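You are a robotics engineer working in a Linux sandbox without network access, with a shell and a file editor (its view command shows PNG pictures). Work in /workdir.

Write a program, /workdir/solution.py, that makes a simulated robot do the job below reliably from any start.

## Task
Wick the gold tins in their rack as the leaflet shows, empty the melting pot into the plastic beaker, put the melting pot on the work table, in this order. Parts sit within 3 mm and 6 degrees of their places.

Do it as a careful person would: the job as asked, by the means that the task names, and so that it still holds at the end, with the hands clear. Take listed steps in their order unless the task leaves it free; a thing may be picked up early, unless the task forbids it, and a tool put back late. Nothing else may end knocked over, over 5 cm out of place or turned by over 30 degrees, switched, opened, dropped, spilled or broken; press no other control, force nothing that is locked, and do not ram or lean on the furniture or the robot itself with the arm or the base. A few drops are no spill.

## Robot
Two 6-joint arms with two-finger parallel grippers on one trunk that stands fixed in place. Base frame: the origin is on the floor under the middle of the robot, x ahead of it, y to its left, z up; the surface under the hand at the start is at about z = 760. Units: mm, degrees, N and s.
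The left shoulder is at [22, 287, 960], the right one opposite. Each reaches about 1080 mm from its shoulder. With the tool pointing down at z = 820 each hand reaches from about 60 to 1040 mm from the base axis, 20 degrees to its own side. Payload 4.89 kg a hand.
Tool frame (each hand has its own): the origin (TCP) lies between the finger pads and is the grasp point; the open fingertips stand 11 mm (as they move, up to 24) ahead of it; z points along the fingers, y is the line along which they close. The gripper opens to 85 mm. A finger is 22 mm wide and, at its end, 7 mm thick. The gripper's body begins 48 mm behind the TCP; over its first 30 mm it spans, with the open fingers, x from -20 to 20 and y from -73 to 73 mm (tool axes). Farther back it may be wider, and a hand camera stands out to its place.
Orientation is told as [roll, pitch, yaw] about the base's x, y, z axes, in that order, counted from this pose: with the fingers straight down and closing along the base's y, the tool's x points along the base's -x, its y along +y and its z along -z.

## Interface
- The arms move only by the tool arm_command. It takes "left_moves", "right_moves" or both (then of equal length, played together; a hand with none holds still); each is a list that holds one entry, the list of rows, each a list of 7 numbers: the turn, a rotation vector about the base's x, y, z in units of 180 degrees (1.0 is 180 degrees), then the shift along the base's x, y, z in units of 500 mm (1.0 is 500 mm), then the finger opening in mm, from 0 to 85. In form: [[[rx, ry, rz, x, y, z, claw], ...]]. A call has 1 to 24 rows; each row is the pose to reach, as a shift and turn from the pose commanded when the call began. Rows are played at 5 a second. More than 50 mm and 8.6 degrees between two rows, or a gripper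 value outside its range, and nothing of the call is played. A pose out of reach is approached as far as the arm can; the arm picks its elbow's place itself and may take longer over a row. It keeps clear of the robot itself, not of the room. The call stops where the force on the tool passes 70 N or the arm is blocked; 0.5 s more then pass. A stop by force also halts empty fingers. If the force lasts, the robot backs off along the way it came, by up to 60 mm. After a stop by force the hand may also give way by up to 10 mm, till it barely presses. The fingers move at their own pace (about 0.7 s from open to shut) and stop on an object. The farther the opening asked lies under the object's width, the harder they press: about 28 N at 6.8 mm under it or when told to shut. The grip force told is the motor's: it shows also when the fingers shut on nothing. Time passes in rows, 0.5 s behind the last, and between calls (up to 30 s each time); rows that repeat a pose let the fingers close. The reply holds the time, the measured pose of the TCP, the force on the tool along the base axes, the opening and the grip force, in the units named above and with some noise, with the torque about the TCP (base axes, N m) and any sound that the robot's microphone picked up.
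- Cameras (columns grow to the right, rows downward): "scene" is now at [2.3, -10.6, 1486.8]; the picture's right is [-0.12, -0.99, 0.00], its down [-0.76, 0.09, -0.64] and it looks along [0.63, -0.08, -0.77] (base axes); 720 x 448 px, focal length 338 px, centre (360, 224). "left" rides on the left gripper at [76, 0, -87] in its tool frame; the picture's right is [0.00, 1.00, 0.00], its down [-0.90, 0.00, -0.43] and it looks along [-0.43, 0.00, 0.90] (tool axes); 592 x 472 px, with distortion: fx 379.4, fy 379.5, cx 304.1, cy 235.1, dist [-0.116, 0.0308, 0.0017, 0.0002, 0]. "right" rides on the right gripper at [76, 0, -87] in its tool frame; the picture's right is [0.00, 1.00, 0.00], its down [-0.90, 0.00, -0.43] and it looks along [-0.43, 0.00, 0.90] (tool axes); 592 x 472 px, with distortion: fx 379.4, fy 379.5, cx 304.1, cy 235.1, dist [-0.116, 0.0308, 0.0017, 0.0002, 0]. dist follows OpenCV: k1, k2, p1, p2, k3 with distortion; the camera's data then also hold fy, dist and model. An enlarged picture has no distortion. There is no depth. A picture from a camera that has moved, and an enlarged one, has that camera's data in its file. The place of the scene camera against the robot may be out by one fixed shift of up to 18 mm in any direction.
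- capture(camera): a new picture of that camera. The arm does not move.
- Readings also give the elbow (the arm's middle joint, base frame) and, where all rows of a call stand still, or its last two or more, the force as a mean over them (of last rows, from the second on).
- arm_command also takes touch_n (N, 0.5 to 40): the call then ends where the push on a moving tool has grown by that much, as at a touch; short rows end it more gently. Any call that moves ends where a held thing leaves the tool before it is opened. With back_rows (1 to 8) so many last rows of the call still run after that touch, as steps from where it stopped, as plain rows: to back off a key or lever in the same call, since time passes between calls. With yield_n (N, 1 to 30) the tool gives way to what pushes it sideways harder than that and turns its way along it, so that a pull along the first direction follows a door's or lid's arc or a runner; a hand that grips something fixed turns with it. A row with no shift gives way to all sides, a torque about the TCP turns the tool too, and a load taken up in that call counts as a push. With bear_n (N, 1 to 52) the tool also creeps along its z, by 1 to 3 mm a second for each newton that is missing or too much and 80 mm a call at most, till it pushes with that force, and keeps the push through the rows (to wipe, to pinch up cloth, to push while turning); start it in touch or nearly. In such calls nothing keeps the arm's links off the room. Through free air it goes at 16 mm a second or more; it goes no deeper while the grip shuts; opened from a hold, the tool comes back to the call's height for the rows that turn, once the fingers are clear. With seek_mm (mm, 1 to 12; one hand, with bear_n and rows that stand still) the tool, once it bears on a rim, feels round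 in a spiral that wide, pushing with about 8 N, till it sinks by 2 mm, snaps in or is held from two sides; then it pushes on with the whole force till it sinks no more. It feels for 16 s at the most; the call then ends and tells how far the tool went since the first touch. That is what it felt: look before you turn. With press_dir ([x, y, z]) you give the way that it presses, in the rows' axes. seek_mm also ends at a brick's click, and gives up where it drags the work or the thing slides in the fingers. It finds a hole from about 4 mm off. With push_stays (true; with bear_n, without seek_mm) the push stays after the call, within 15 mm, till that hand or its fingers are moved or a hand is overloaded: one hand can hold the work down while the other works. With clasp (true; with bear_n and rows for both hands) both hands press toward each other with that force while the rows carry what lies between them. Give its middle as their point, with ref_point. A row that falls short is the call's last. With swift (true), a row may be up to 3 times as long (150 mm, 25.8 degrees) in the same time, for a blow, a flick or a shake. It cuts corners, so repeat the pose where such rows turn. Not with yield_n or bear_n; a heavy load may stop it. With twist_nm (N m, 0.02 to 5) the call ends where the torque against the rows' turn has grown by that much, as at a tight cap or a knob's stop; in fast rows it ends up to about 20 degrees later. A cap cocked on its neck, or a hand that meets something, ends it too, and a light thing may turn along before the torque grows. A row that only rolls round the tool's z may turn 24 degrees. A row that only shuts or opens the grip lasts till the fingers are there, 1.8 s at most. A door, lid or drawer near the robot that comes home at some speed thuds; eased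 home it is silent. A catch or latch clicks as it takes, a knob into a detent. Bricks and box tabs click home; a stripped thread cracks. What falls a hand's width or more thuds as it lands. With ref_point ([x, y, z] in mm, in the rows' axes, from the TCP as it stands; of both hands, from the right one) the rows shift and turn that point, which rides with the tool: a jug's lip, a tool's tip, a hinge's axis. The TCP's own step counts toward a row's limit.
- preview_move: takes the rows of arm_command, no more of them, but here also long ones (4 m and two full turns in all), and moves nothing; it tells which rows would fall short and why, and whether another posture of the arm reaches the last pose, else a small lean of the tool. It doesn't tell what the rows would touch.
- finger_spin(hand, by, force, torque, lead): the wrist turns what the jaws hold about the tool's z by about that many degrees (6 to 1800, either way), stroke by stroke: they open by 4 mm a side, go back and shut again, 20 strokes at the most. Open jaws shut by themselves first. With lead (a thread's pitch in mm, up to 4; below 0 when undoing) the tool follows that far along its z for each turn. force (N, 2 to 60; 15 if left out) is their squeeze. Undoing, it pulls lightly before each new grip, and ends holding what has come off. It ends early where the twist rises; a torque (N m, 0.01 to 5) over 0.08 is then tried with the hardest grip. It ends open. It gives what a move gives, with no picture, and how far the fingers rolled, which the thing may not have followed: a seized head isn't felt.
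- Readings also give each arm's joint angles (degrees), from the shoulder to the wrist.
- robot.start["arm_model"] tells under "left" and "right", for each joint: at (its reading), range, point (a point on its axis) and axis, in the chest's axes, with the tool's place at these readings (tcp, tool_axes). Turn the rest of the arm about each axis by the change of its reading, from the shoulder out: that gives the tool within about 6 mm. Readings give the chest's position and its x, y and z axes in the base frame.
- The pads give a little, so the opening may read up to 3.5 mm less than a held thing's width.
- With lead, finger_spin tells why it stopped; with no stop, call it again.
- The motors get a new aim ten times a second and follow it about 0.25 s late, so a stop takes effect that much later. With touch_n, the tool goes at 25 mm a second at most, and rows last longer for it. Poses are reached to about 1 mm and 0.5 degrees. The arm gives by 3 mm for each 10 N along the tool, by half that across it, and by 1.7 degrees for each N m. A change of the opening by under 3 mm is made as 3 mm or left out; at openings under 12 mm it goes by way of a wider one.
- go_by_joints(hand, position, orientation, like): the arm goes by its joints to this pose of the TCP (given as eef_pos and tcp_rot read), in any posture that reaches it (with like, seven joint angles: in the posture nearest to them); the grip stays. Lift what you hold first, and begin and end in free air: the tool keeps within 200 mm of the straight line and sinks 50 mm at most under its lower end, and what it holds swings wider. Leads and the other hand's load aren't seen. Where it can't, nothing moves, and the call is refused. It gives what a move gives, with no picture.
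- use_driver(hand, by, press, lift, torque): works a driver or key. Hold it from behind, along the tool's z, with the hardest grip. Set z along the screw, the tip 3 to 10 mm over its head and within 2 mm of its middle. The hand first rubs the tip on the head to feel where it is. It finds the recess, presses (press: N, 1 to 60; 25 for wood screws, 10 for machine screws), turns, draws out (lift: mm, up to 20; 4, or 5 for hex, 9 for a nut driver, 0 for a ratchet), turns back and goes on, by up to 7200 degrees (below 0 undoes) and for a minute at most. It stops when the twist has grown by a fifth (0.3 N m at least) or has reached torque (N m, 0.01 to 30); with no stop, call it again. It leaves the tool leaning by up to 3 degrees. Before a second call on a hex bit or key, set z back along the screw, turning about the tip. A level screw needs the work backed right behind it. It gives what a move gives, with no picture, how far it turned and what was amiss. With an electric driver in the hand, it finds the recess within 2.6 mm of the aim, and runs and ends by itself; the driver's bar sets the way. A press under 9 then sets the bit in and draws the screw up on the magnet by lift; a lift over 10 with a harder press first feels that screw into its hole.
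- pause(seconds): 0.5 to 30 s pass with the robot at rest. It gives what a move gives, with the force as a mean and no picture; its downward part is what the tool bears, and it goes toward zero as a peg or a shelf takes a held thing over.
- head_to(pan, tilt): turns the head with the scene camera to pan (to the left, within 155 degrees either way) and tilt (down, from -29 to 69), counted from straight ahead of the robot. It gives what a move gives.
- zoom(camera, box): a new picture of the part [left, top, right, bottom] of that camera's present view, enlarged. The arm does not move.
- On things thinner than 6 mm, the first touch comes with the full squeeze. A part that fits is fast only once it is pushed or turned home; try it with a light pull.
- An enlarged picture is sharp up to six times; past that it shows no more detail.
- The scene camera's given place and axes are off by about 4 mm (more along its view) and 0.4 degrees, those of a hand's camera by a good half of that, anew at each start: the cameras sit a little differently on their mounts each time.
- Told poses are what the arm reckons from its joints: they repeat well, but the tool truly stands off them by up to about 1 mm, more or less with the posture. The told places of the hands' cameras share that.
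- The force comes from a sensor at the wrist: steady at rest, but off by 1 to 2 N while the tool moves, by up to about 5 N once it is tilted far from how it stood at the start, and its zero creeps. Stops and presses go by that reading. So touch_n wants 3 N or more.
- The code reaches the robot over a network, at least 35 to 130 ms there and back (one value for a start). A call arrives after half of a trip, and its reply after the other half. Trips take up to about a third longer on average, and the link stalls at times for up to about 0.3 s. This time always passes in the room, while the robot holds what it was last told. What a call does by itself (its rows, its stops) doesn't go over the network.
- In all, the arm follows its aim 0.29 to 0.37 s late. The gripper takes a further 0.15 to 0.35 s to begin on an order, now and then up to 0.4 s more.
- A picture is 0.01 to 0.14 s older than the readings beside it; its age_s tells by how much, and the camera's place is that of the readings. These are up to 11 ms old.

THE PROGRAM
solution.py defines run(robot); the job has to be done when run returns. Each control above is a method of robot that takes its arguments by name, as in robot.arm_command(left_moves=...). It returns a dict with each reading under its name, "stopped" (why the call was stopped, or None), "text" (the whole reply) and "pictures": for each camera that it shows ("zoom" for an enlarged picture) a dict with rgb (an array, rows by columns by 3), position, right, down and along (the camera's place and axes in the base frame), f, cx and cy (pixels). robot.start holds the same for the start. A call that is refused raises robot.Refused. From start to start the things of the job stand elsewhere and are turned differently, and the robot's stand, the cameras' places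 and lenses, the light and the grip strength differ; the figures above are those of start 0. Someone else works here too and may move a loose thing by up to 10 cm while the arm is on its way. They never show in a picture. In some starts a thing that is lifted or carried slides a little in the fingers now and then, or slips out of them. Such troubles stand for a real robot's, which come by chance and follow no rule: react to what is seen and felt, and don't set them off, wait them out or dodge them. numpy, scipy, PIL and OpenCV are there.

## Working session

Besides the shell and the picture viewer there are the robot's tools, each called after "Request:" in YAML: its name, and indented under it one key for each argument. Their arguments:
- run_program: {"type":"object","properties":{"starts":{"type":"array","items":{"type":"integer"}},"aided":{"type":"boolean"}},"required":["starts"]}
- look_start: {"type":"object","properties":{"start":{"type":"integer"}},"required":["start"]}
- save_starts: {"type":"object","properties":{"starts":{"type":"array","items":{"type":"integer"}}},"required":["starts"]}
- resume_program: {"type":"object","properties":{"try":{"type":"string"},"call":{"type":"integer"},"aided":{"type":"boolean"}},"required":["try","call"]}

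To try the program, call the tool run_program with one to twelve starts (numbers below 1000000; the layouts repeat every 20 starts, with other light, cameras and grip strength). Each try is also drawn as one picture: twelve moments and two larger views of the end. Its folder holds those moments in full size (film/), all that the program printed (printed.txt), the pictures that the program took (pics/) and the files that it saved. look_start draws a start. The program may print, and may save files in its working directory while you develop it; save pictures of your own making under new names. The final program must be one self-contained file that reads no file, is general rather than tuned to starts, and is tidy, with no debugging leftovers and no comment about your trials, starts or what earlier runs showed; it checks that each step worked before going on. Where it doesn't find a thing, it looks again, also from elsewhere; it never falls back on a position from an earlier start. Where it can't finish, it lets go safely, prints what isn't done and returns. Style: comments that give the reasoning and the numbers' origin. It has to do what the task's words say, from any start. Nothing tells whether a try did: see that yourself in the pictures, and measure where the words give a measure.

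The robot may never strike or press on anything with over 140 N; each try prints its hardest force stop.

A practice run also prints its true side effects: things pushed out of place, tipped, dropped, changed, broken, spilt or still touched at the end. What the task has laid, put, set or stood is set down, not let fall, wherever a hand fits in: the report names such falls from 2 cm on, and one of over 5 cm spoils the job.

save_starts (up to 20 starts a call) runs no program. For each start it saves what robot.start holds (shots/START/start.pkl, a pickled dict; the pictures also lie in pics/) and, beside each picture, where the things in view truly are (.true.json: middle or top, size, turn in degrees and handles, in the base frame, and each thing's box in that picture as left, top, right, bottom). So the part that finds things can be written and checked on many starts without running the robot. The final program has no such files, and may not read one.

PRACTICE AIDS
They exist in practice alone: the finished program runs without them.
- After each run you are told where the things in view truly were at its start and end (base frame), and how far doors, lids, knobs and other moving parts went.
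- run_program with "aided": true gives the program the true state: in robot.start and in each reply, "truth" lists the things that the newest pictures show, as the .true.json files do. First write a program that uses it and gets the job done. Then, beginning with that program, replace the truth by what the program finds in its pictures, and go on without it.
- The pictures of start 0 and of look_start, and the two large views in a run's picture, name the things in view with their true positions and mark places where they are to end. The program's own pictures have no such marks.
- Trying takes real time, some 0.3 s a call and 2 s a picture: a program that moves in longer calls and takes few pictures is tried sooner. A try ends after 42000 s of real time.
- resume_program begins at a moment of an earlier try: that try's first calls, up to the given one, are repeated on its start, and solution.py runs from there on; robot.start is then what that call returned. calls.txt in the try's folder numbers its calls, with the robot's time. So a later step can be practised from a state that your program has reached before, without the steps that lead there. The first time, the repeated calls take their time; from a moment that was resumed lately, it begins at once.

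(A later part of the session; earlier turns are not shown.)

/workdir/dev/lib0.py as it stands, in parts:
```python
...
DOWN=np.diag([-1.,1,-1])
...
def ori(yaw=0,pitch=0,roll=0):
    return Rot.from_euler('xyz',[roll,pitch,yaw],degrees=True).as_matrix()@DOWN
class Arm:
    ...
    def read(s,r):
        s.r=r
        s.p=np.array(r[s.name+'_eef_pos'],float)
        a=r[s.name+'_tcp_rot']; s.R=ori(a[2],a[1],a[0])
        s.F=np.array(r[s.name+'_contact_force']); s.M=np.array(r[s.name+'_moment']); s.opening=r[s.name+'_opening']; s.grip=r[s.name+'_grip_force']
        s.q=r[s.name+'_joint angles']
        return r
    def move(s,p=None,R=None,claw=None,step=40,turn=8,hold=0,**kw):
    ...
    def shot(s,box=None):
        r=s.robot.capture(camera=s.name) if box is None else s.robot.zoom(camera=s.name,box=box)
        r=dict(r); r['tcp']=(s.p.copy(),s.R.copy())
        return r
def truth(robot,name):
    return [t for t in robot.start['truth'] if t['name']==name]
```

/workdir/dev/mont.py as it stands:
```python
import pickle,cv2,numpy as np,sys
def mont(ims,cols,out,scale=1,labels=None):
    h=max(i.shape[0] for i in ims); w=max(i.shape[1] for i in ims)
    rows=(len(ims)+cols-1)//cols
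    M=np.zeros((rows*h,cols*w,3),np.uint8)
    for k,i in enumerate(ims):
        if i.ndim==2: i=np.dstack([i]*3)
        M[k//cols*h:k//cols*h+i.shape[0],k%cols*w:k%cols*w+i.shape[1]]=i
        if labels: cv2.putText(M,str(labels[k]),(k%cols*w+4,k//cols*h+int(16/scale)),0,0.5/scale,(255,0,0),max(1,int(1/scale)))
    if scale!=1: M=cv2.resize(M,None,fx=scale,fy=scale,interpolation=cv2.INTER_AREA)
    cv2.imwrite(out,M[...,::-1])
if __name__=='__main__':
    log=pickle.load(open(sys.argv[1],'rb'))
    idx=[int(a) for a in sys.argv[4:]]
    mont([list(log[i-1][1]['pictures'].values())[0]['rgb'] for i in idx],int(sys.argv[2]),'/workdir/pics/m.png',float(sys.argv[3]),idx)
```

View /workdir/pics/m.png

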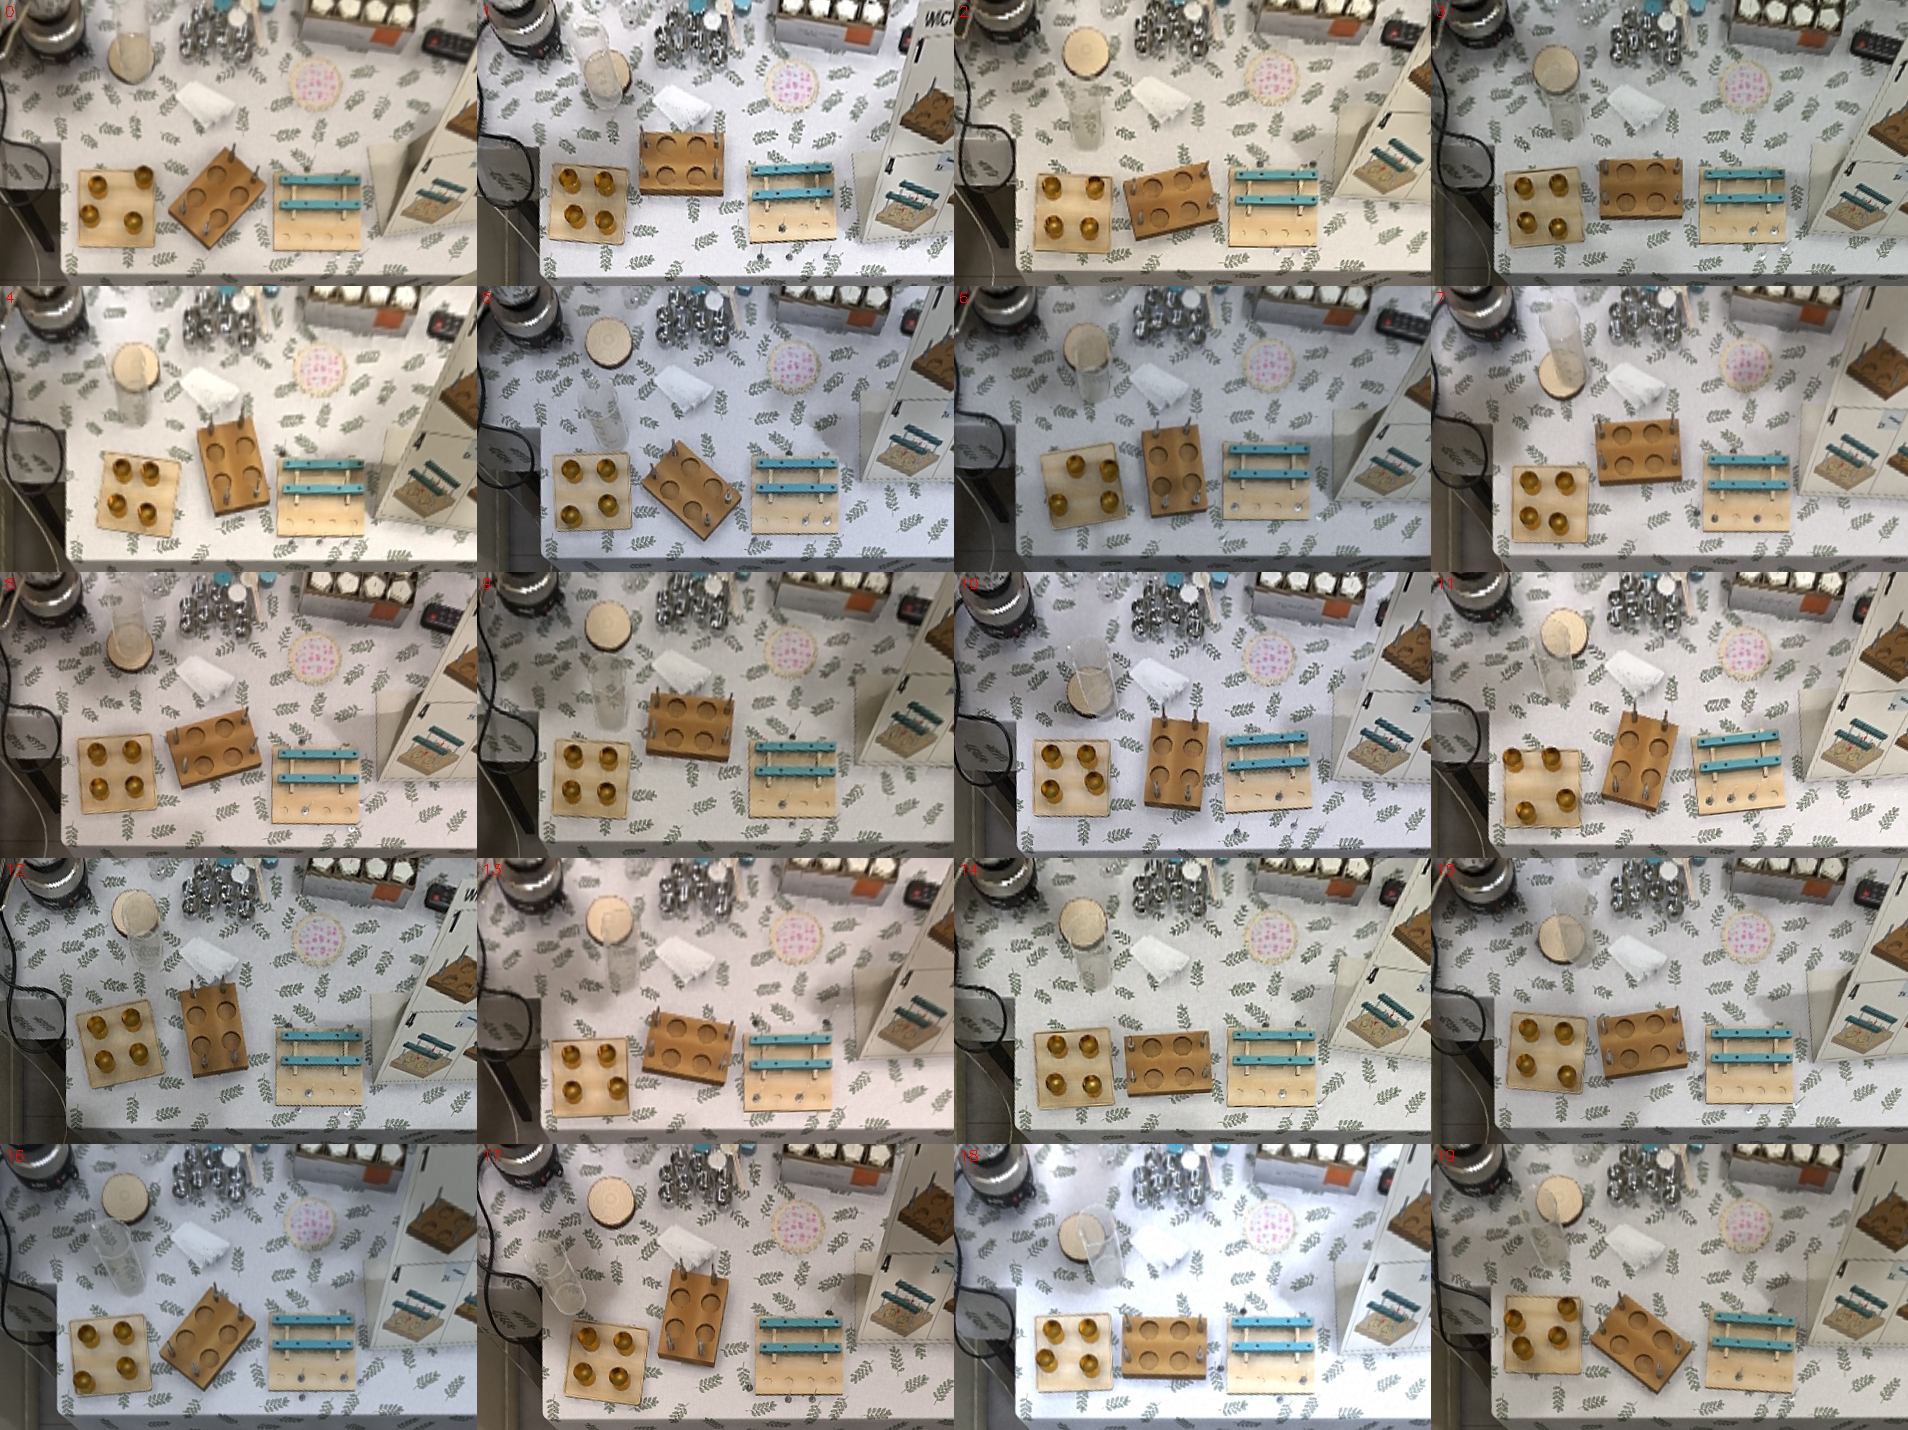

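```bash
cd /workdir; cat >> dev/lib0.py <<'E'
def rz(a): return Rot.from_euler('z',a,degrees=True).as_matrix()
def rax(v,a): return Rot.from_rotvec(np.array(v)*np.radians(a)).as_matrix()
def rpy(R): return [float(a) for a in Rot.from_matrix(R@DOWN).as_euler('xyz',degrees=True)]
def fk(m,q):
    R=np.eye(3); t=np.array([0,0,960.]); A=[];P=[]
    for a,p,d in zip(np.array(m['axis']),np.array(m['point']),np.array(q)-m['at']):
        A.append(R@a); P.append(R@p+t)
        r=rax(a,d); t=t+R@(p-r@p); R=R@r
    return R@m['tcp']+t,R@np.array(m['tool_axes']).T,np.array(A),np.array(P)
def ik(m,p,R,q):
    q=np.array(q,float)
    for i in range(100):
        p0,R0,A,P=fk(m,q)
        e=np.r_[(p-p0)/300,Rot.from_matrix(R@R0.T).as_rotvec()]
        if np.abs(e).max()<1e-4: return q
        J=np.vstack([np.cross(A,p0-P).T/300,A.T])
        d=np.linalg.solve(J.T@J+1e-3*np.eye(7),J.T@e); d*=min(1,.3/np.abs(d).max())
        q+=np.degrees(d)
def path(A,poses,**kw):
    for i in range(0,len(poses),24):
        rows=[[*map(float,Rot.from_matrix(R@A.R.T).as_rotvec()/np.pi),*map(float,(p-A.p)/500),A.claw] for p,R in poses[i:i+24]]
        r=A.read(A.robot.arm_command(**{A.name+'_moves':[rows]},**kw))
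        if r['stopped']: print('STOP',r['stopped']); break
    return r
E
cat dev/lib0.py > solution.py; cat >> solution.py <<'E'
def run(robot):
    L,R=Arm(robot,'left'),Arm(robot,'right')
    log=[]
    def rec(tag,A,box=None):
        A.read(robot.pause(seconds=.5))
        r=A.shot(box); log.append((tag,r)); print(len(log),tag,A.p,A.r[A.name+'_tcp_rot'],A.q,A.F,A.M,A.opening,A.grip)
    def sc(p):
        c=robot.start['pictures']['scene']; q=np.array(p)-c['position']; z=q@c['along']
        u,v=c['cx']+c['f']*(q@c['right'])/z,c['cy']+c['f']*(q@c['down'])/z
        log.append(('s',robot.zoom(camera='scene',box=[u-80,v-50,u+80,v+50])))
    pot=truth(robot,'melting pot')[0]; bk=truth(robot,'plastic beaker')[0]
    yaw=pot['yaw']+90; e=rz(yaw)[:,0]; c=np.array([*pot['centre'][:2],891.5])+46*e
    TILT=60
    G=rz(yaw)@rax([0,1,0],-TILT)@ori(180)
    g=c-e*157-G[:,2]*4.5
    m=robot.start['arm_model']['left']
    pre=g-G[:,2]*60+[0,0,100]
    q=ik(m,pre,G,[0,0,0,110,0,-90,0]); print(q)
    r=L.read(robot.go_by_joints(hand='left',position=list(map(float,pre)),orientation=rpy(G),like=list(map(float,q)))); print(r['stopped'])
    rec('pre',L)
    L.move(g-G[:,2]*60,G,claw=55); rec('pre',L)
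    L.move(g,G,step=10); rec('at',L); sc(g)
    L.move(claw=0,hold=6); rec('grip',L)
    L.move(g+[0,0,10],G,step=2); rec('lift',L)
    L.move(g+[0,0,70],G,step=6); rec('lift',L); sc(g+[60,0,50])
    B=np.array([*bk['centre'][:2],bk['foot_top_z'][1]])
    # lip in the tool frame
    lip=G.T@(c+rz(yaw)@[0,-62,3]-g)
    y2=-15
    def pose(roll):
        Rr=rz(y2)@rax([1,0,0],roll)@rz(-yaw)@G
        h=np.interp(roll,[0,40,60,80,120],[75,45,25,15,12])
        return B+rz(y2)@[0,12,h]-Rr@lip,Rr
    p,Rr=pose(0); L.move(p,Rr,step=8,turn=2); rec('over',L)
    a=0
    for b in [45,55,60,65,70,75,80,90,100,115]:
        path(L,[pose(t) for t in np.linspace(a,b,int((b-a)/(2 if b<=45 else .7)))[1:]]); a=b
        rec('roll%d'%b,L); sc(B)
    path(L,[pose(t) for t in np.linspace(a,0,30)[1:]]); rec('back',L)
    y3=0; P=np.array([630,200,760+59.5])
    Rr=rz(y3-yaw)@G; p=P+rz(y3-yaw)@(g-c)
    L.move(p+[0,0,130],Rr,step=15,turn=3); L.move(p+[0,0,20],Rr,step=15); rec('above',L)
    r=L.move(p-[0,0,5],Rr,step=1.5,touch_n=3); print(r['stopped']); rec('down',L)
    L.move(claw=55,hold=6); rec('open',L)
    L.move(L.p-Rr[:,2]*80,step=10); rec('away',L); sc(P)
    pickle.dump(log,open('log.pkl','wb'))
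E
```

```text
(no output)
```

Request:
run_program:
  starts: [0]
  aided: true

```text
start 0: the program ran to its end; ended at 96 s after 81 calls; force stops 0; side effects: spilled 121 ml or g; melting pot was dropped, not set down; something was spilt; picture: runs/007_start0/film.png
truly, at the start (base frame, mm): wicking rack middle [471.0, -126.0, 790.0], turned 137.0 degrees; gold tealight tin middle [491.0, 116.0, 773.0], turned -90.0 degrees; gold tealight tin middle [512.0, 23.0, 773.0], turned -125.0 degrees; gold tealight tin middle [432.0, 132.0, 773.0], turned -157.0 degrees; gold tealight tin middle [419.0, 44.0, 773.0], turned -90.0 degrees; tabbed wick middle [540.0, -317.0, 780.0], turned -88.0 degrees; tabbed wick middle [359.0, -425.0, 780.0], turned -7.0 degrees; tabbed wick middle [362.0, -381.0, 780.0], turned 40.0 degrees; tabbed wick middle [360.0, -296.0, 780.0], turned 105.0 degrees; wick bar middle [455.0, -335.0, 779.0], turned -90.0 degrees; wick bar middle [505.0, -335.0, 779.0], turned -90.0 degrees; melting pot middle [760.0, 220.0, 864.0], turned -110.0 degrees; plastic beaker middle [740.0, 40.0, 816.0], turned 63.0 degrees; work table top [765.0, -422.0, 760.0], turned -90.0 degrees; tin board middle [455.0, 80.0, 764.0], turned -90.0 degrees; wicking leaflet middle [526.0, -664.0, 893.0], turned -81.0 degrees
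truly, at the end (base frame, mm): wicking rack middle [471.0, -126.0, 790.0], turned 137.0 degrees; gold tealight tin middle [491.0, 116.0, 773.0], turned -90.0 degrees; gold tealight tin middle [512.0, 23.0, 773.0], turned -125.0 degrees; gold tealight tin middle [432.0, 132.0, 773.0], turned -157.0 degrees; gold tealight tin middle [419.0, 44.0, 773.0], turned -90.0 degrees; tabbed wick middle [540.0, -317.0, 780.0], turned -88.0 degrees; tabbed wick middle [359.0, -425.0, 780.0], turned -7.0 degrees; tabbed wick middle [362.0, -381.0, 780.0], turned 40.0 degrees; tabbed wick middle [360.0, -296.0, 780.0], turned 105.0 degrees; wick bar middle [455.0, -335.0, 779.0], turned -90.0 degrees; wick bar middle [505.0, -335.0, 779.0], turned -90.0 degrees; melting pot middle [595.0, 199.0, 792.0], turned -132.0 degrees; plastic beaker middle [733.0, 22.0, 816.0], turned 69.0 degrees; work table top [765.0, -422.0, 760.0], turned -90.0 degrees; tin board middle [455.0, 80.0, 764.0], turned -90.0 degrees; power strip switch middle [600.0, 361.0, 790.0], turned to 12.0 degrees (shut -12.0, open 12.0)
truly, parts that move: power strip switch turns from -12 (shut) to 12 (open) degrees: 12 at the start, 12 to 12 on the way, 12 at the end; heat dial turns from 0 (shut) to 180 (open) degrees: 0 at the start, 0 to 0 on the way, 0 at the end
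9, 0.0, 111.4, 7.3, -67.1, -13.9] [-0.1 -1.1 -4.9] [-0.04 -0.55  0.18] 27.6 27.9
7 lift [652.2 259.6 964.2] [0.2, 60.3, 160.1] [-6.8, 13.8, 0.0, 107.7, -1.2, -66.9, -14.0] [-0.1 -1.2 -3. ] [ 0.03 -0.33  0.18] 27.6 27.2
9 over [603.3 153.  936.2] [-0.2, 59.6, 164.4] [12.3, 14.9, 0.0, 110.2, 4.8, -87.4, -1.6] [-0.5 -2.9 -4.3] [-0.01 -0.46  0.09] 27.6 27.7
10 roll45 [599.1 136.5 944.6] [-63.5, 37.9, 114.4] [27.3, 20.9, 0.0, 106.2, 12.5, -122.1, -35.4] [ 0.4 -0.2 -6.3] [ 0.08 -0.33  0.1 ] 27.6 26.9
12 roll55 [597.7 128.1 943.1] [-70.9, 29.7, 110.2] [30.1, 23.0, 0.0, 105.8, 17.5, -128.5, -45.2] [-1.2 -0.4 -5.4] [ 0.08 -0.42  0.12] 27.6 28.1
14 roll60 [596.1 123.7 940.1] [-74.0, 25.9, 108.4] [31.2, 24.0, 0.0, 106.3, 21.1, -130.9, -50.4] [-0.3  0.5 -4.7] [ 0.05 -0.33  0.  ] 27.6 27.8
16 roll65 [594.3 119.1 940.7] [-76.9, 21.7, 107.6] [32.6, 25.0, 0.0, 106.1, 24.1, -134.0, -55.8] [-0.4  0.7 -5.1] [ 0.08 -0.4  -0.03] 27.6 28.1
18 roll70 [593.9 114.4 939.8] [-79.7, 17.0, 106.6] [33.6, 26.0, 0.0, 106.3, 28.0, -136.2, -62.3] [-0.2 -0.4 -5.2] [ 0.11 -0.42  0.12] 27.6 27.0
20 roll75 [591.1 109.6 939. ] [-82.4, 13.0, 105.9] [34.7, 26.8, 0.0, 106.9, 32.6, -138.3, -68.5] [-0.6  0.4 -5.3] [ 0.11 -0.47  0.01] 27.6 27.7
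22 roll80 [590.5 104.1 937.8] [-85.1, 8.7, 105.4] [35.5, 27.8, 0.0, 107.4, 37.6, -140.0, -75.4] [ 0.1  0.8 -5.4] [ 0.1  -0.46 -0.01] 27.6 27.2
24 roll90 [588.6  94.4 938.3] [-89.9, -0.1, 104.9] [36.8, 29.2, 0.0, 109.0, 48.1, -141.7, -90.0] [-0.3  0.4 -5.9] [ 0.16 -0.54  0.02] 27.6 27.8
26 roll100 [584.8  83.  936.9] [-95.0, -8.5, 105.5] [38.0, 31.1, 0.0, 110.9, 60.2, -142.5, -105.1] [-0.5  0.4 -6.2] [ 0.16 -0.57  0.01] 27.6 27.8
28 roll115 [581.5  68.9 930.8] [-103.1, -21.7, 107.5] [38.5, 34.7, 0.0, 113.9, 77.6, -139.6, -126.8] [-0.7  0.7 -6.9] [ 0.19 -0.65 -0.02] 27.6 27.8
30 back [604.2 153.4 936.2] [-0.4, 59.9, 164.5] [12.4, 15.0, 0.0, 110.3, 5.2, -87.7, -1.6] [ 0.1 -2.  -3.4] [ 0.   -0.38  0.14] 27.6 28.5
31 above [468.7 200.6 841.8] [0.3, 59.8, -179.6] [20.9, 13.4, 0.0, 132.7, 24.2, -107.9, 11.0] [ 0.4 -0.9 -3.1] [ 0.09 -0.43  0.19] 0.0 22.0
None
32 down [469.4 199.6 817.1] [-0.4, 60.2, 179.7] [21.2, 17.5, 0.0, 133.5, 29.4, -108.5, 10.8] [ 0.2  0.  -3.2] [ 0.04 -0.46  0.09] 0.0 22.2
33 open [469.4 199.7 817.1] [-0.4, 60.2, 179.7] [21.2, 17.5, 0.0, 133.5, 29.4, -108.5, 10.8] [ 0.1 -0.2 -3.2] [ 0.05 -0.46  0.1 ] 55.2 0.2
34 away [400.1 200.1 856.4] [-0.4, 60.2, 179.7] [28.0, 6.6, 0.0, 138.6, 22.2, -114.2, 14.6] [ 0.3 -0.6 -3.1] [ 0.06 -0.46  0.13] 55.2 0.1
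```

```bash
cd /workdir; head -8 runs/007_start0/printed.txt; cd dev; python3 mont.py ../runs/007_start0/log.pkl 4 0.65 1 2 3 4 5 6 7 8 9 10 11 15 19 25 29 30
```

```text
[-10.65780224   3.1619752    0.         110.37777161 -10.3275253
 -63.79550428 -16.51042674]
None
1 pre [ 603.1  277.1 1024. ] [-0.3, 59.9, 159.7] [-10.6, 3.1, 0.0, 110.3, -10.5, -64.0, -16.6] [ 0.5 -1.9 -3.9] [-0.01 -0.5   0.25] 85.2 0.0
2 pre [602.9 277.  923.3] [0.5, 60.1, 160.4] [-10.8, 10.9, 0.0, 118.7, 5.8, -63.6, -16.3] [ 0.6 -1.4 -3.3] [ 0.   -0.42  0.19] 55.2 0.0
3 at [652.  259.1 893.8] [-0.5, 60.0, 159.5] [-6.5, 19.8, 0.0, 112.0, 9.0, -67.4, -14.2] [-0.4 -1.4 -4. ] [-0.06 -0.57  0.22] 55.2 0.1
5 grip [652.  259.1 893.8] [-0.5, 60.0, 159.6] [-6.6, 19.8, 0.0, 112.0, 9.0, -67.3, -14.2] [ 0.4 -1.5 -4.1] [-0.13 -0.52  0.19] 27.6 27.3
6 lift [652.2 259.2 903.6] [0.4, 59.9, 160.4] [-6.7, 18.9, 0.0, 111.4, 7.3, -67.1, -13.9] [-0.1 -1.1 -4.9] [-0.04 -0.55  0.18] 27.6 27.9
```

View /workdir/pics/m.png

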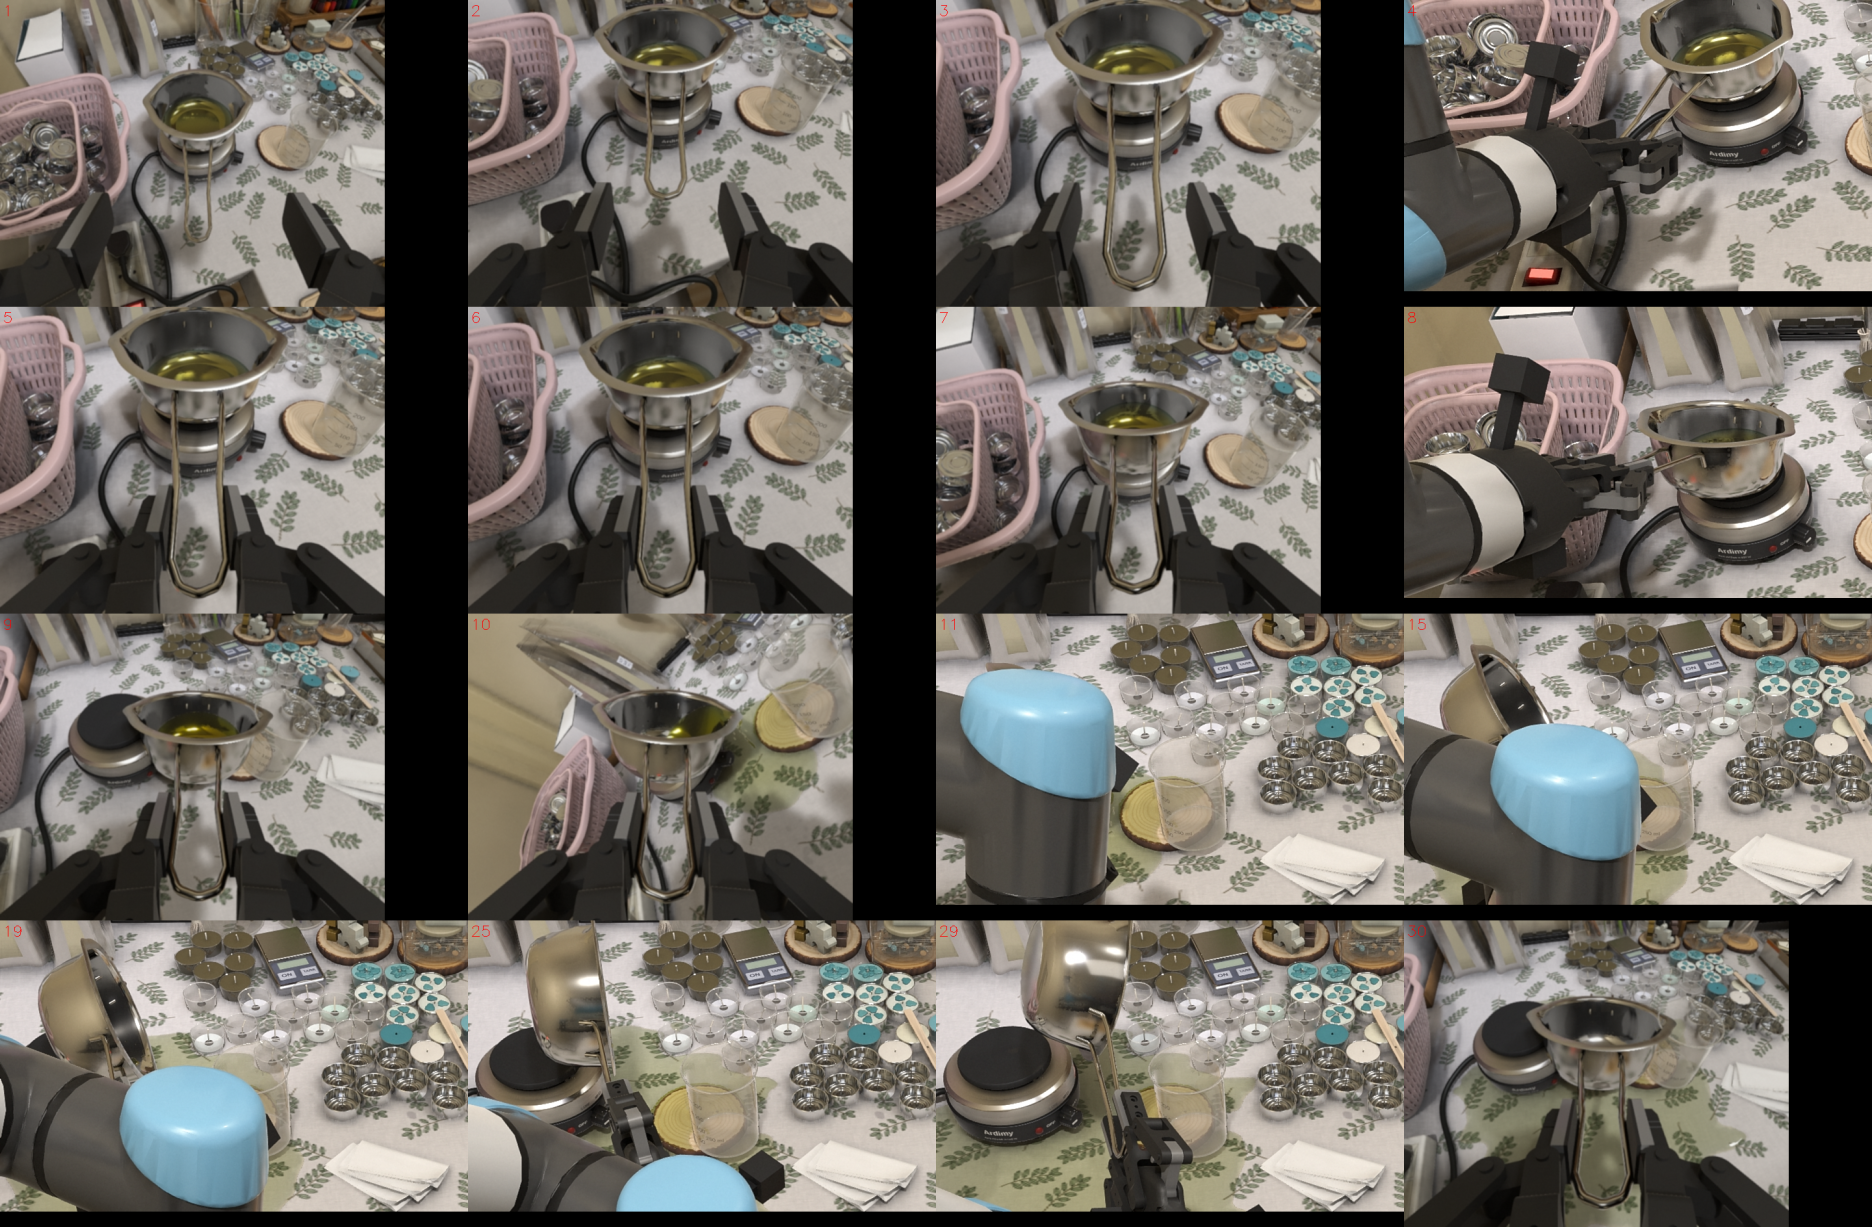

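```bash
cd /workdir; cat dev/lib0.py > solution.py; cat >> solution.py <<'E'
def run(robot):
    L,R=Arm(robot,'left'),Arm(robot,'right')
    log=[]
    def rec(tag,A,box=None):
        A.read(robot.pause(seconds=1))
        r=A.shot(box); log.append((tag,r)); print(len(log),tag,A.p,A.r[A.name+'_tcp_rot'],A.F,A.M,A.opening,A.grip)
    def sc(p):
        c=robot.start['pictures']['scene']; q=np.array(p)-c['position']; z=q@c['along']
        u,v=c['cx']+c['f']*(q@c['right'])/z,c['cy']+c['f']*(q@c['down'])/z
        log.append(('s',robot.zoom(camera='scene',box=[u-80,v-50,u+80,v+50])))
    pot=truth(robot,'melting pot')[0]; bk=truth(robot,'plastic beaker')[0]
    yaw=pot['yaw']+90; e=rz(yaw)[:,0]; c=np.array([*pot['centre'][:2],891.5])+46*e
    TILT=63
    G=rz(yaw)@rax([0,1,0],-TILT)@ori(180)
    g=c-e*102-G[:,2]*4.5
    m=robot.start['arm_model']['left']
    pre=g+[0,0,100]-e*60
    q=ik(m,pre,G,[0,0,0,110,0,-90,0])
    r=L.read(robot.go_by_joints(hand='left',position=list(map(float,pre)),orientation=rpy(G),like=list(map(float,q))))
    rec('pre',L)
    L.move(g+[0,0,40],G,claw=55); rec('pre',L)
    r=L.move(g,G,step=4,touch_n=3); print(r['stopped']); rec('at',L); sc(g)
    L.move(claw=0,hold=6); rec('grip',L)
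    L.move(g+[0,0,10],G,step=2); rec('lift',L)
    L.move(g+[0,0,70],G,step=6); rec('lift',L); sc(g+[60,0,50])
    B=np.array([*bk['centre'][:2],bk['foot_top_z'][1]])
    lip=G.T@(c+rz(yaw)@[0,-62,1]-g)
    y2=-15
    def pose(roll):
        Rr=rz(y2)@rax([1,0,0],roll)@rz(-yaw)@G
        h=np.interp(roll,[0,40,60,80,120],[80,45,28,20,18])
        return B+rz(y2)@[0,10,h]-Rr@lip,Rr
    p,Rr=pose(0); L.move(p,Rr,step=8,turn=2); rec('over',L)
    a=0
    for b in [35,45,55,60,65,70,75,80,90,100,115]:
        path(L,[pose(t) for t in np.linspace(a,b,int((b-a)/(2 if b<=35 else .7)))[1:]]); a=b
        rec('roll%d'%b,L)
    path(L,[pose(t) for t in np.linspace(a,0,30)[1:]]); rec('back',L)
    y3=0; P=np.array([630,200,760+59.5])
    Rr=rz(y3-yaw)@G; p=P+rz(y3-yaw)@(g-c)
    L.move(p+[0,0,130],Rr,step=15,turn=3); L.move(p+[0,0,25],Rr,step=15); rec('above',L)
    r=L.move(p-[0,0,5],Rr,step=1.5,touch_n=3); print(r['stopped']); rec('down',L)
    L.move(claw=55,hold=6); rec('open',L)
    L.move(L.p+[0,0,50],step=10); rec('away',L); sc(P); sc(B)
    pickle.dump(log,open('log.pkl','wb'))
E
```

```text
(no output)
```

Request:
run_program:
  starts: [0]
  aided: true

```text
start 0: the program ran to its end; ended at 111 s after 75 calls; force stops 0; side effects: melting pot was dropped, not set down; picture: runs/008_start0/film.png
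truly, at the start (base frame, mm): wicking rack middle [471.0, -126.0, 790.0], turned 137.0 degrees; gold tealight tin middle [491.0, 116.0, 773.0], turned -90.0 degrees; gold tealight tin middle [512.0, 23.0, 773.0], turned -125.0 degrees; gold tealight tin middle [432.0, 132.0, 773.0], turned -157.0 degrees; gold tealight tin middle [419.0, 44.0, 773.0], turned -90.0 degrees; tabbed wick middle [540.0, -317.0, 780.0], turned -88.0 degrees; tabbed wick middle [359.0, -425.0, 780.0], turned -7.0 degrees; tabbed wick middle [362.0, -381.0, 780.0], turned 40.0 degrees; tabbed wick middle [360.0, -296.0, 780.0], turned 105.0 degrees; wick bar middle [455.0, -335.0, 779.0], turned -90.0 degrees; wick bar middle [505.0, -335.0, 779.0], turned -90.0 degrees; melting pot middle [760.0, 220.0, 864.0], turned -110.0 degrees; plastic beaker middle [740.0, 40.0, 816.0], turned 63.0 degrees; work table top [765.0, -422.0, 760.0], turned -90.0 degrees; tin board middle [455.0, 80.0, 764.0], turned -90.0 degrees; wicking leaflet middle [526.0, -664.0, 893.0], turned -81.0 degrees
truly, at the end (base frame, mm): wicking rack middle [471.0, -126.0, 790.0], turned 137.0 degrees; gold tealight tin middle [491.0, 116.0, 773.0], turned -90.0 degrees; gold tealight tin middle [512.0, 23.0, 773.0], turned -125.0 degrees; gold tealight tin middle [432.0, 132.0, 773.0], turned -157.0 degrees; gold tealight tin middle [419.0, 44.0, 773.0], turned -90.0 degrees; tabbed wick middle [540.0, -317.0, 780.0], turned -88.0 degrees; tabbed wick middle [359.0, -425.0, 780.0], turned -7.0 degrees; tabbed wick middle [362.0, -381.0, 780.0], turned 40.0 degrees; tabbed wick middle [360.0, -296.0, 780.0], turned 105.0 degrees; wick bar middle [455.0, -335.0, 779.0], turned -90.0 degrees; wick bar middle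 [505.0, -335.0, 779.0], turned -90.0 degrees; melting pot middle [640.0, 35.0, 792.0], turned -180.0 degrees; plastic beaker middle [740.0, 40.0, 816.0], turned 64.0 degrees; work table top [765.0, -422.0, 760.0], turned -90.0 degrees; tin board middle [455.0, 80.0, 764.0], turned -90.0 degrees; hot plate cord middle [622.0, 311.0, 741.0]
truly, parts that move: heat dial turns from 0 (shut) to 180 (open) degrees: 0 at the start, 0 to 0 on the way, 0 at the end; power strip switch turns from -12 (shut) to 12 (open) degrees: 12 at the start, 12 to 12 on the way, 12 at the end
1 pre [647.5 261.1 993.9] [-0.2, 63.0, 159.7] [ 0.6 -1.9 -3.8] [-0.02 -0.49  0.26] 85.2 0.0
2 pre [703.5 240.5 932.7] [-0.2, 63.0, 159.7] [ 0.1 -1.4 -4.1] [-0.06 -0.57  0.22] 55.2 0.0
None
3 at [703.7 240.3 893.9] [0.6, 63.1, 160.8] [ 0.8 -1.  -3.7] [-0.05 -0.47  0.15] 55.2 0.1
5 grip [703.7 240.4 893.9] [0.6, 63.1, 160.8] [ 0.5 -1.4 -4. ] [-0.04 -0.53  0.22] 34.1 27.3
6 lift [703.  240.6 903.2] [-0.4, 62.8, 159.9] [ 0.  -1.8 -4.2] [-0.02 -0.46  0.23] 34.1 27.8
7 lift [704.3 240.8 963.9] [0.3, 63.2, 160.0] [ 0.5 -1.3 -6.9] [-0.01 -0.4   0.17] 34.1 27.1
9 over [655.7 136.8 942.8] [-0.5, 62.8, 164.6] [ 0.6 -0.3 -6.2] [-0.01 -0.29  0.08] 34.1 27.7
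10 roll35 [653.6 126.1 948.2] [-56.8, 47.2, 116.6] [ 0.7 -1.1 -6.5] [ 0.11 -0.36  0.21] 34.1 27.8
11 roll45 [651.1 118.  947.3] [-65.5, 38.8, 111.1] [ 0.3 -0.1 -5.5] [ 0.08 -0.32  0.1 ] 34.1 27.5
12 roll55 [649.  110.7 945.1] [-72.5, 30.7, 106.5] [-0.4 -0.8 -5.4] [ 0.12 -0.44  0.18] 34.1 27.7
13 roll60 [647.9 106.1 944.5] [-75.6, 26.5, 105.6] [ 0.1  0.2 -6.1] [ 0.12 -0.53  0.06] 34.1 27.6
14 roll65 [647.  101.9 944.5] [-77.7, 22.2, 104.3] [-0.4  0.4 -5.9] [ 0.12 -0.57  0.01] 34.1 27.5
15 roll70 [645.3  96.5 944.2] [-80.7, 17.6, 103.3] [-0.2  0.3 -6.2] [ 0.16 -0.63  0.05] 34.1 27.5
16 roll75 [644.1  91.5 944.3] [-83.1, 13.6, 103.0] [-0.6  0.6 -5.3] [ 0.12 -0.52 -0.02] 34.1 27.3
17 roll80 [642.6  86.6 943.7] [-85.4, 8.9, 102.5] [-0.9 -0.1 -6.1] [ 0.16 -0.64  0.08] 34.1 26.7
18 roll90 [640.4  76.4 943.3] [-89.9, -0.2, 101.8] [-0.8  0.7 -5.9] [ 0.16 -0.6  -0.03] 34.1 27.3
19 roll100 [636.8  64.9 941.4] [-94.8, -8.6, 102.3] [-0.7  0.4 -6.2] [ 0.18 -0.63  0.  ] 34.1 27.0
20 roll115 [632.6  51.  937.2] [-102.3, -21.9, 104.7] [-1.8  0.8 -3.3] [ 0.11 -0.97 -0.12] 33.5 26.1
STOP stopped in row 6 (left hand): the held thing left the tool; the commanded pose is now the measured one
21 back [638.9  70.9 942.1] [-92.0, -5.1, 101.7] [-0.9 -0.5 -5. ] [ 0.18 -0.77  0.12] 0.0 21.6
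22 above [524.2 200.7 846.8] [0.5, 63.2, -179.5] [ 0.2 -0.1 -3.3] [ 0.02 -0.48  0.08] 0.0 21.5
None
23 down [524.2 200.2 816.4] [-0.4, 62.9, 179.7] [-0.1 -0.4 -3. ] [ 0.04 -0.45  0.11] 0.0 21.7
24 open [524.2 200.2 816.4] [-0.4, 62.9, 179.7] [ 0.1 -0.7 -3.1] [ 0.07 -0.46  0.15] 55.2 0.1
25 away [523.5 200.3 866.6] [-0.4, 62.9, 179.7] [ 0.  -1.2 -3.4] [ 0.1  -0.51  0.21] 55.2 0.1
```

```bash
cd /workdir/dev; python3 mont.py ../runs/008_start0/log.pkl 5 0.6 3 5 6 7 8 9 10 11 12 13 14 15 16 17 18 19 20 21 26 27
```

```text
(no output)
```

View /workdir/pics/m.png

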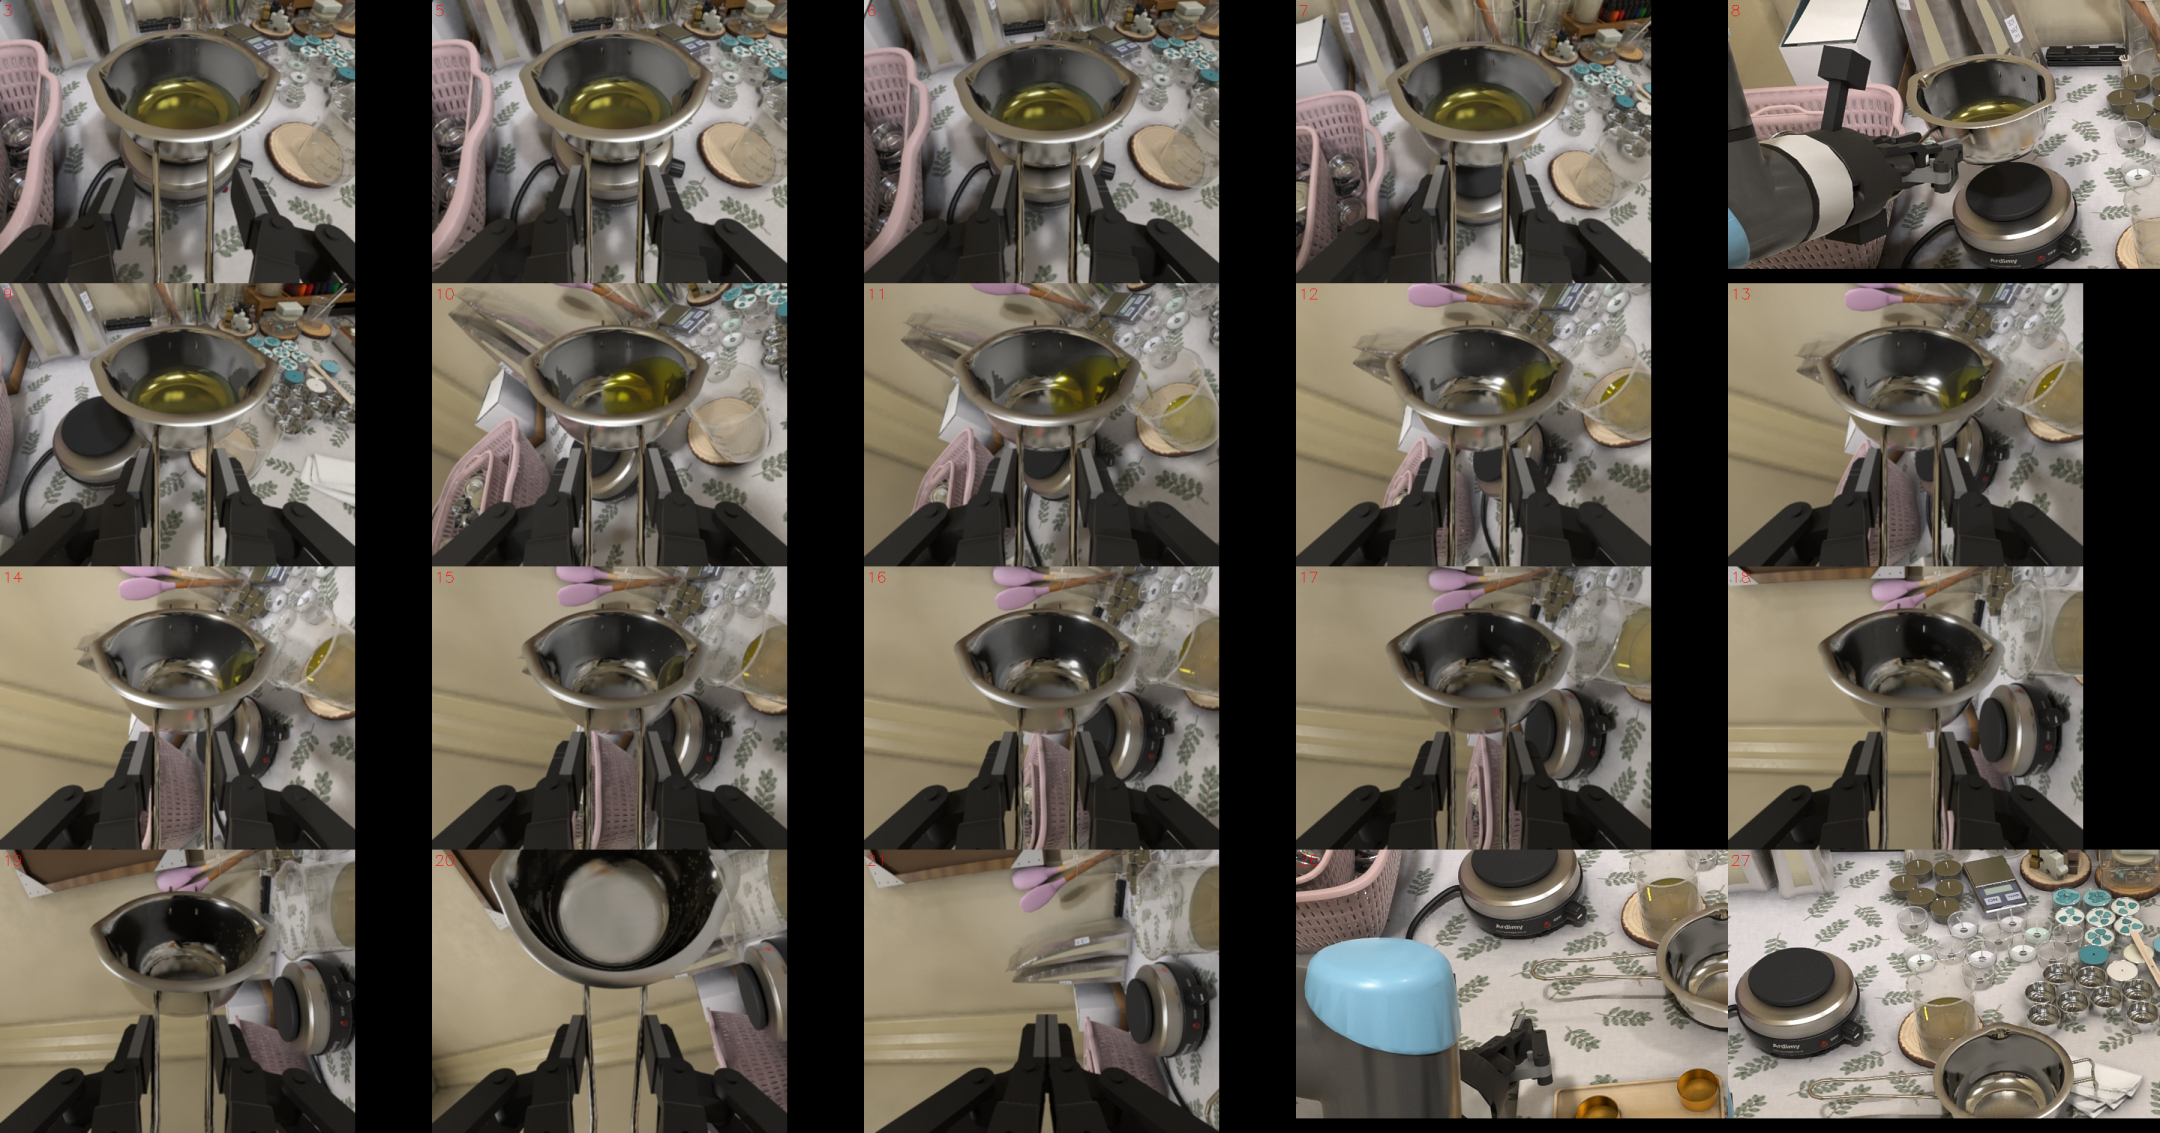

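```bash
cd /workdir; cat dev/lib0.py > solution.py; cat >> solution.py <<'E'
def run(robot):
    np.set_printoptions(precision=2,suppress=True)
    A=Arm(robot,'right')
    cp,cR=A.p.copy(),A.R.copy()
    def go(p,R,n,hold=0,claw=85,show=True,**kw):
        nonlocal cp,cR
        d=np.array(p)-cp; w=Rot.from_matrix(R@cR.T).as_rotvec()
        rows=[[*map(float,w*k/n/np.pi),*map(float,d*k/n/500),claw] for k in list(range(1,n+1))+[n]*hold]
        r=A.read(robot.arm_command(right_moves=[rows],**kw)); cp,cR=np.array(p,float),R
        e=lambda:np.r_[A.p-cp,np.degrees(Rot.from_matrix(A.R@cR.T).as_rotvec())]
        e1=e(); 
        if r['stopped']: print(r['stopped'],A.p,A.F,A.opening); cp,cR=A.p.copy(),A.R.copy()
        elif show:
            A.read(robot.pause(seconds=.5)); e2=e(); A.read(robot.pause(seconds=1.5)); print(np.round(d,1),n,e1,e2,e())
    P=np.array([620,-290,860.])
    go(P,ori(),14)
    for d,n in [([0,0,-20],3),([0,0,20],3),([1,0,0],1),([.5,0,0],1),([-.5,0,0],1),([-.5,0,0],1),([-1,0,0],1),([0,.5,0],1),([0,.5,0],1),([0,-.5,0],1),([0,-1,0],1),([0,0,-20],10),([0,0,-20],10),([0,0,40],2),([-100,100,50],4),([0,0,-20],10)]:
        go(cp+d,cR,n)
    for y in [40,40.5,40,39.5,0]: go(cp,ori(y),6)
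    go(P,ori(),6)
    for o in [85,60,44,36,20,12,0]:
        go([620,-290,795],ori(),4,4,o,False)
        go([620,-290,765],ori(),20,0,o,False,touch_n=3)
        A.read(robot.pause(seconds=.5)); print('  rest',A.p,A.F)
    for o in [20,14,12,10,8,5,2,0,5,8,11,14]:
        go([620,-290,820],ori(),2,5,o,False); print(o,A.opening,A.grip,end=' | ')
E
```

```text
(no output)
```

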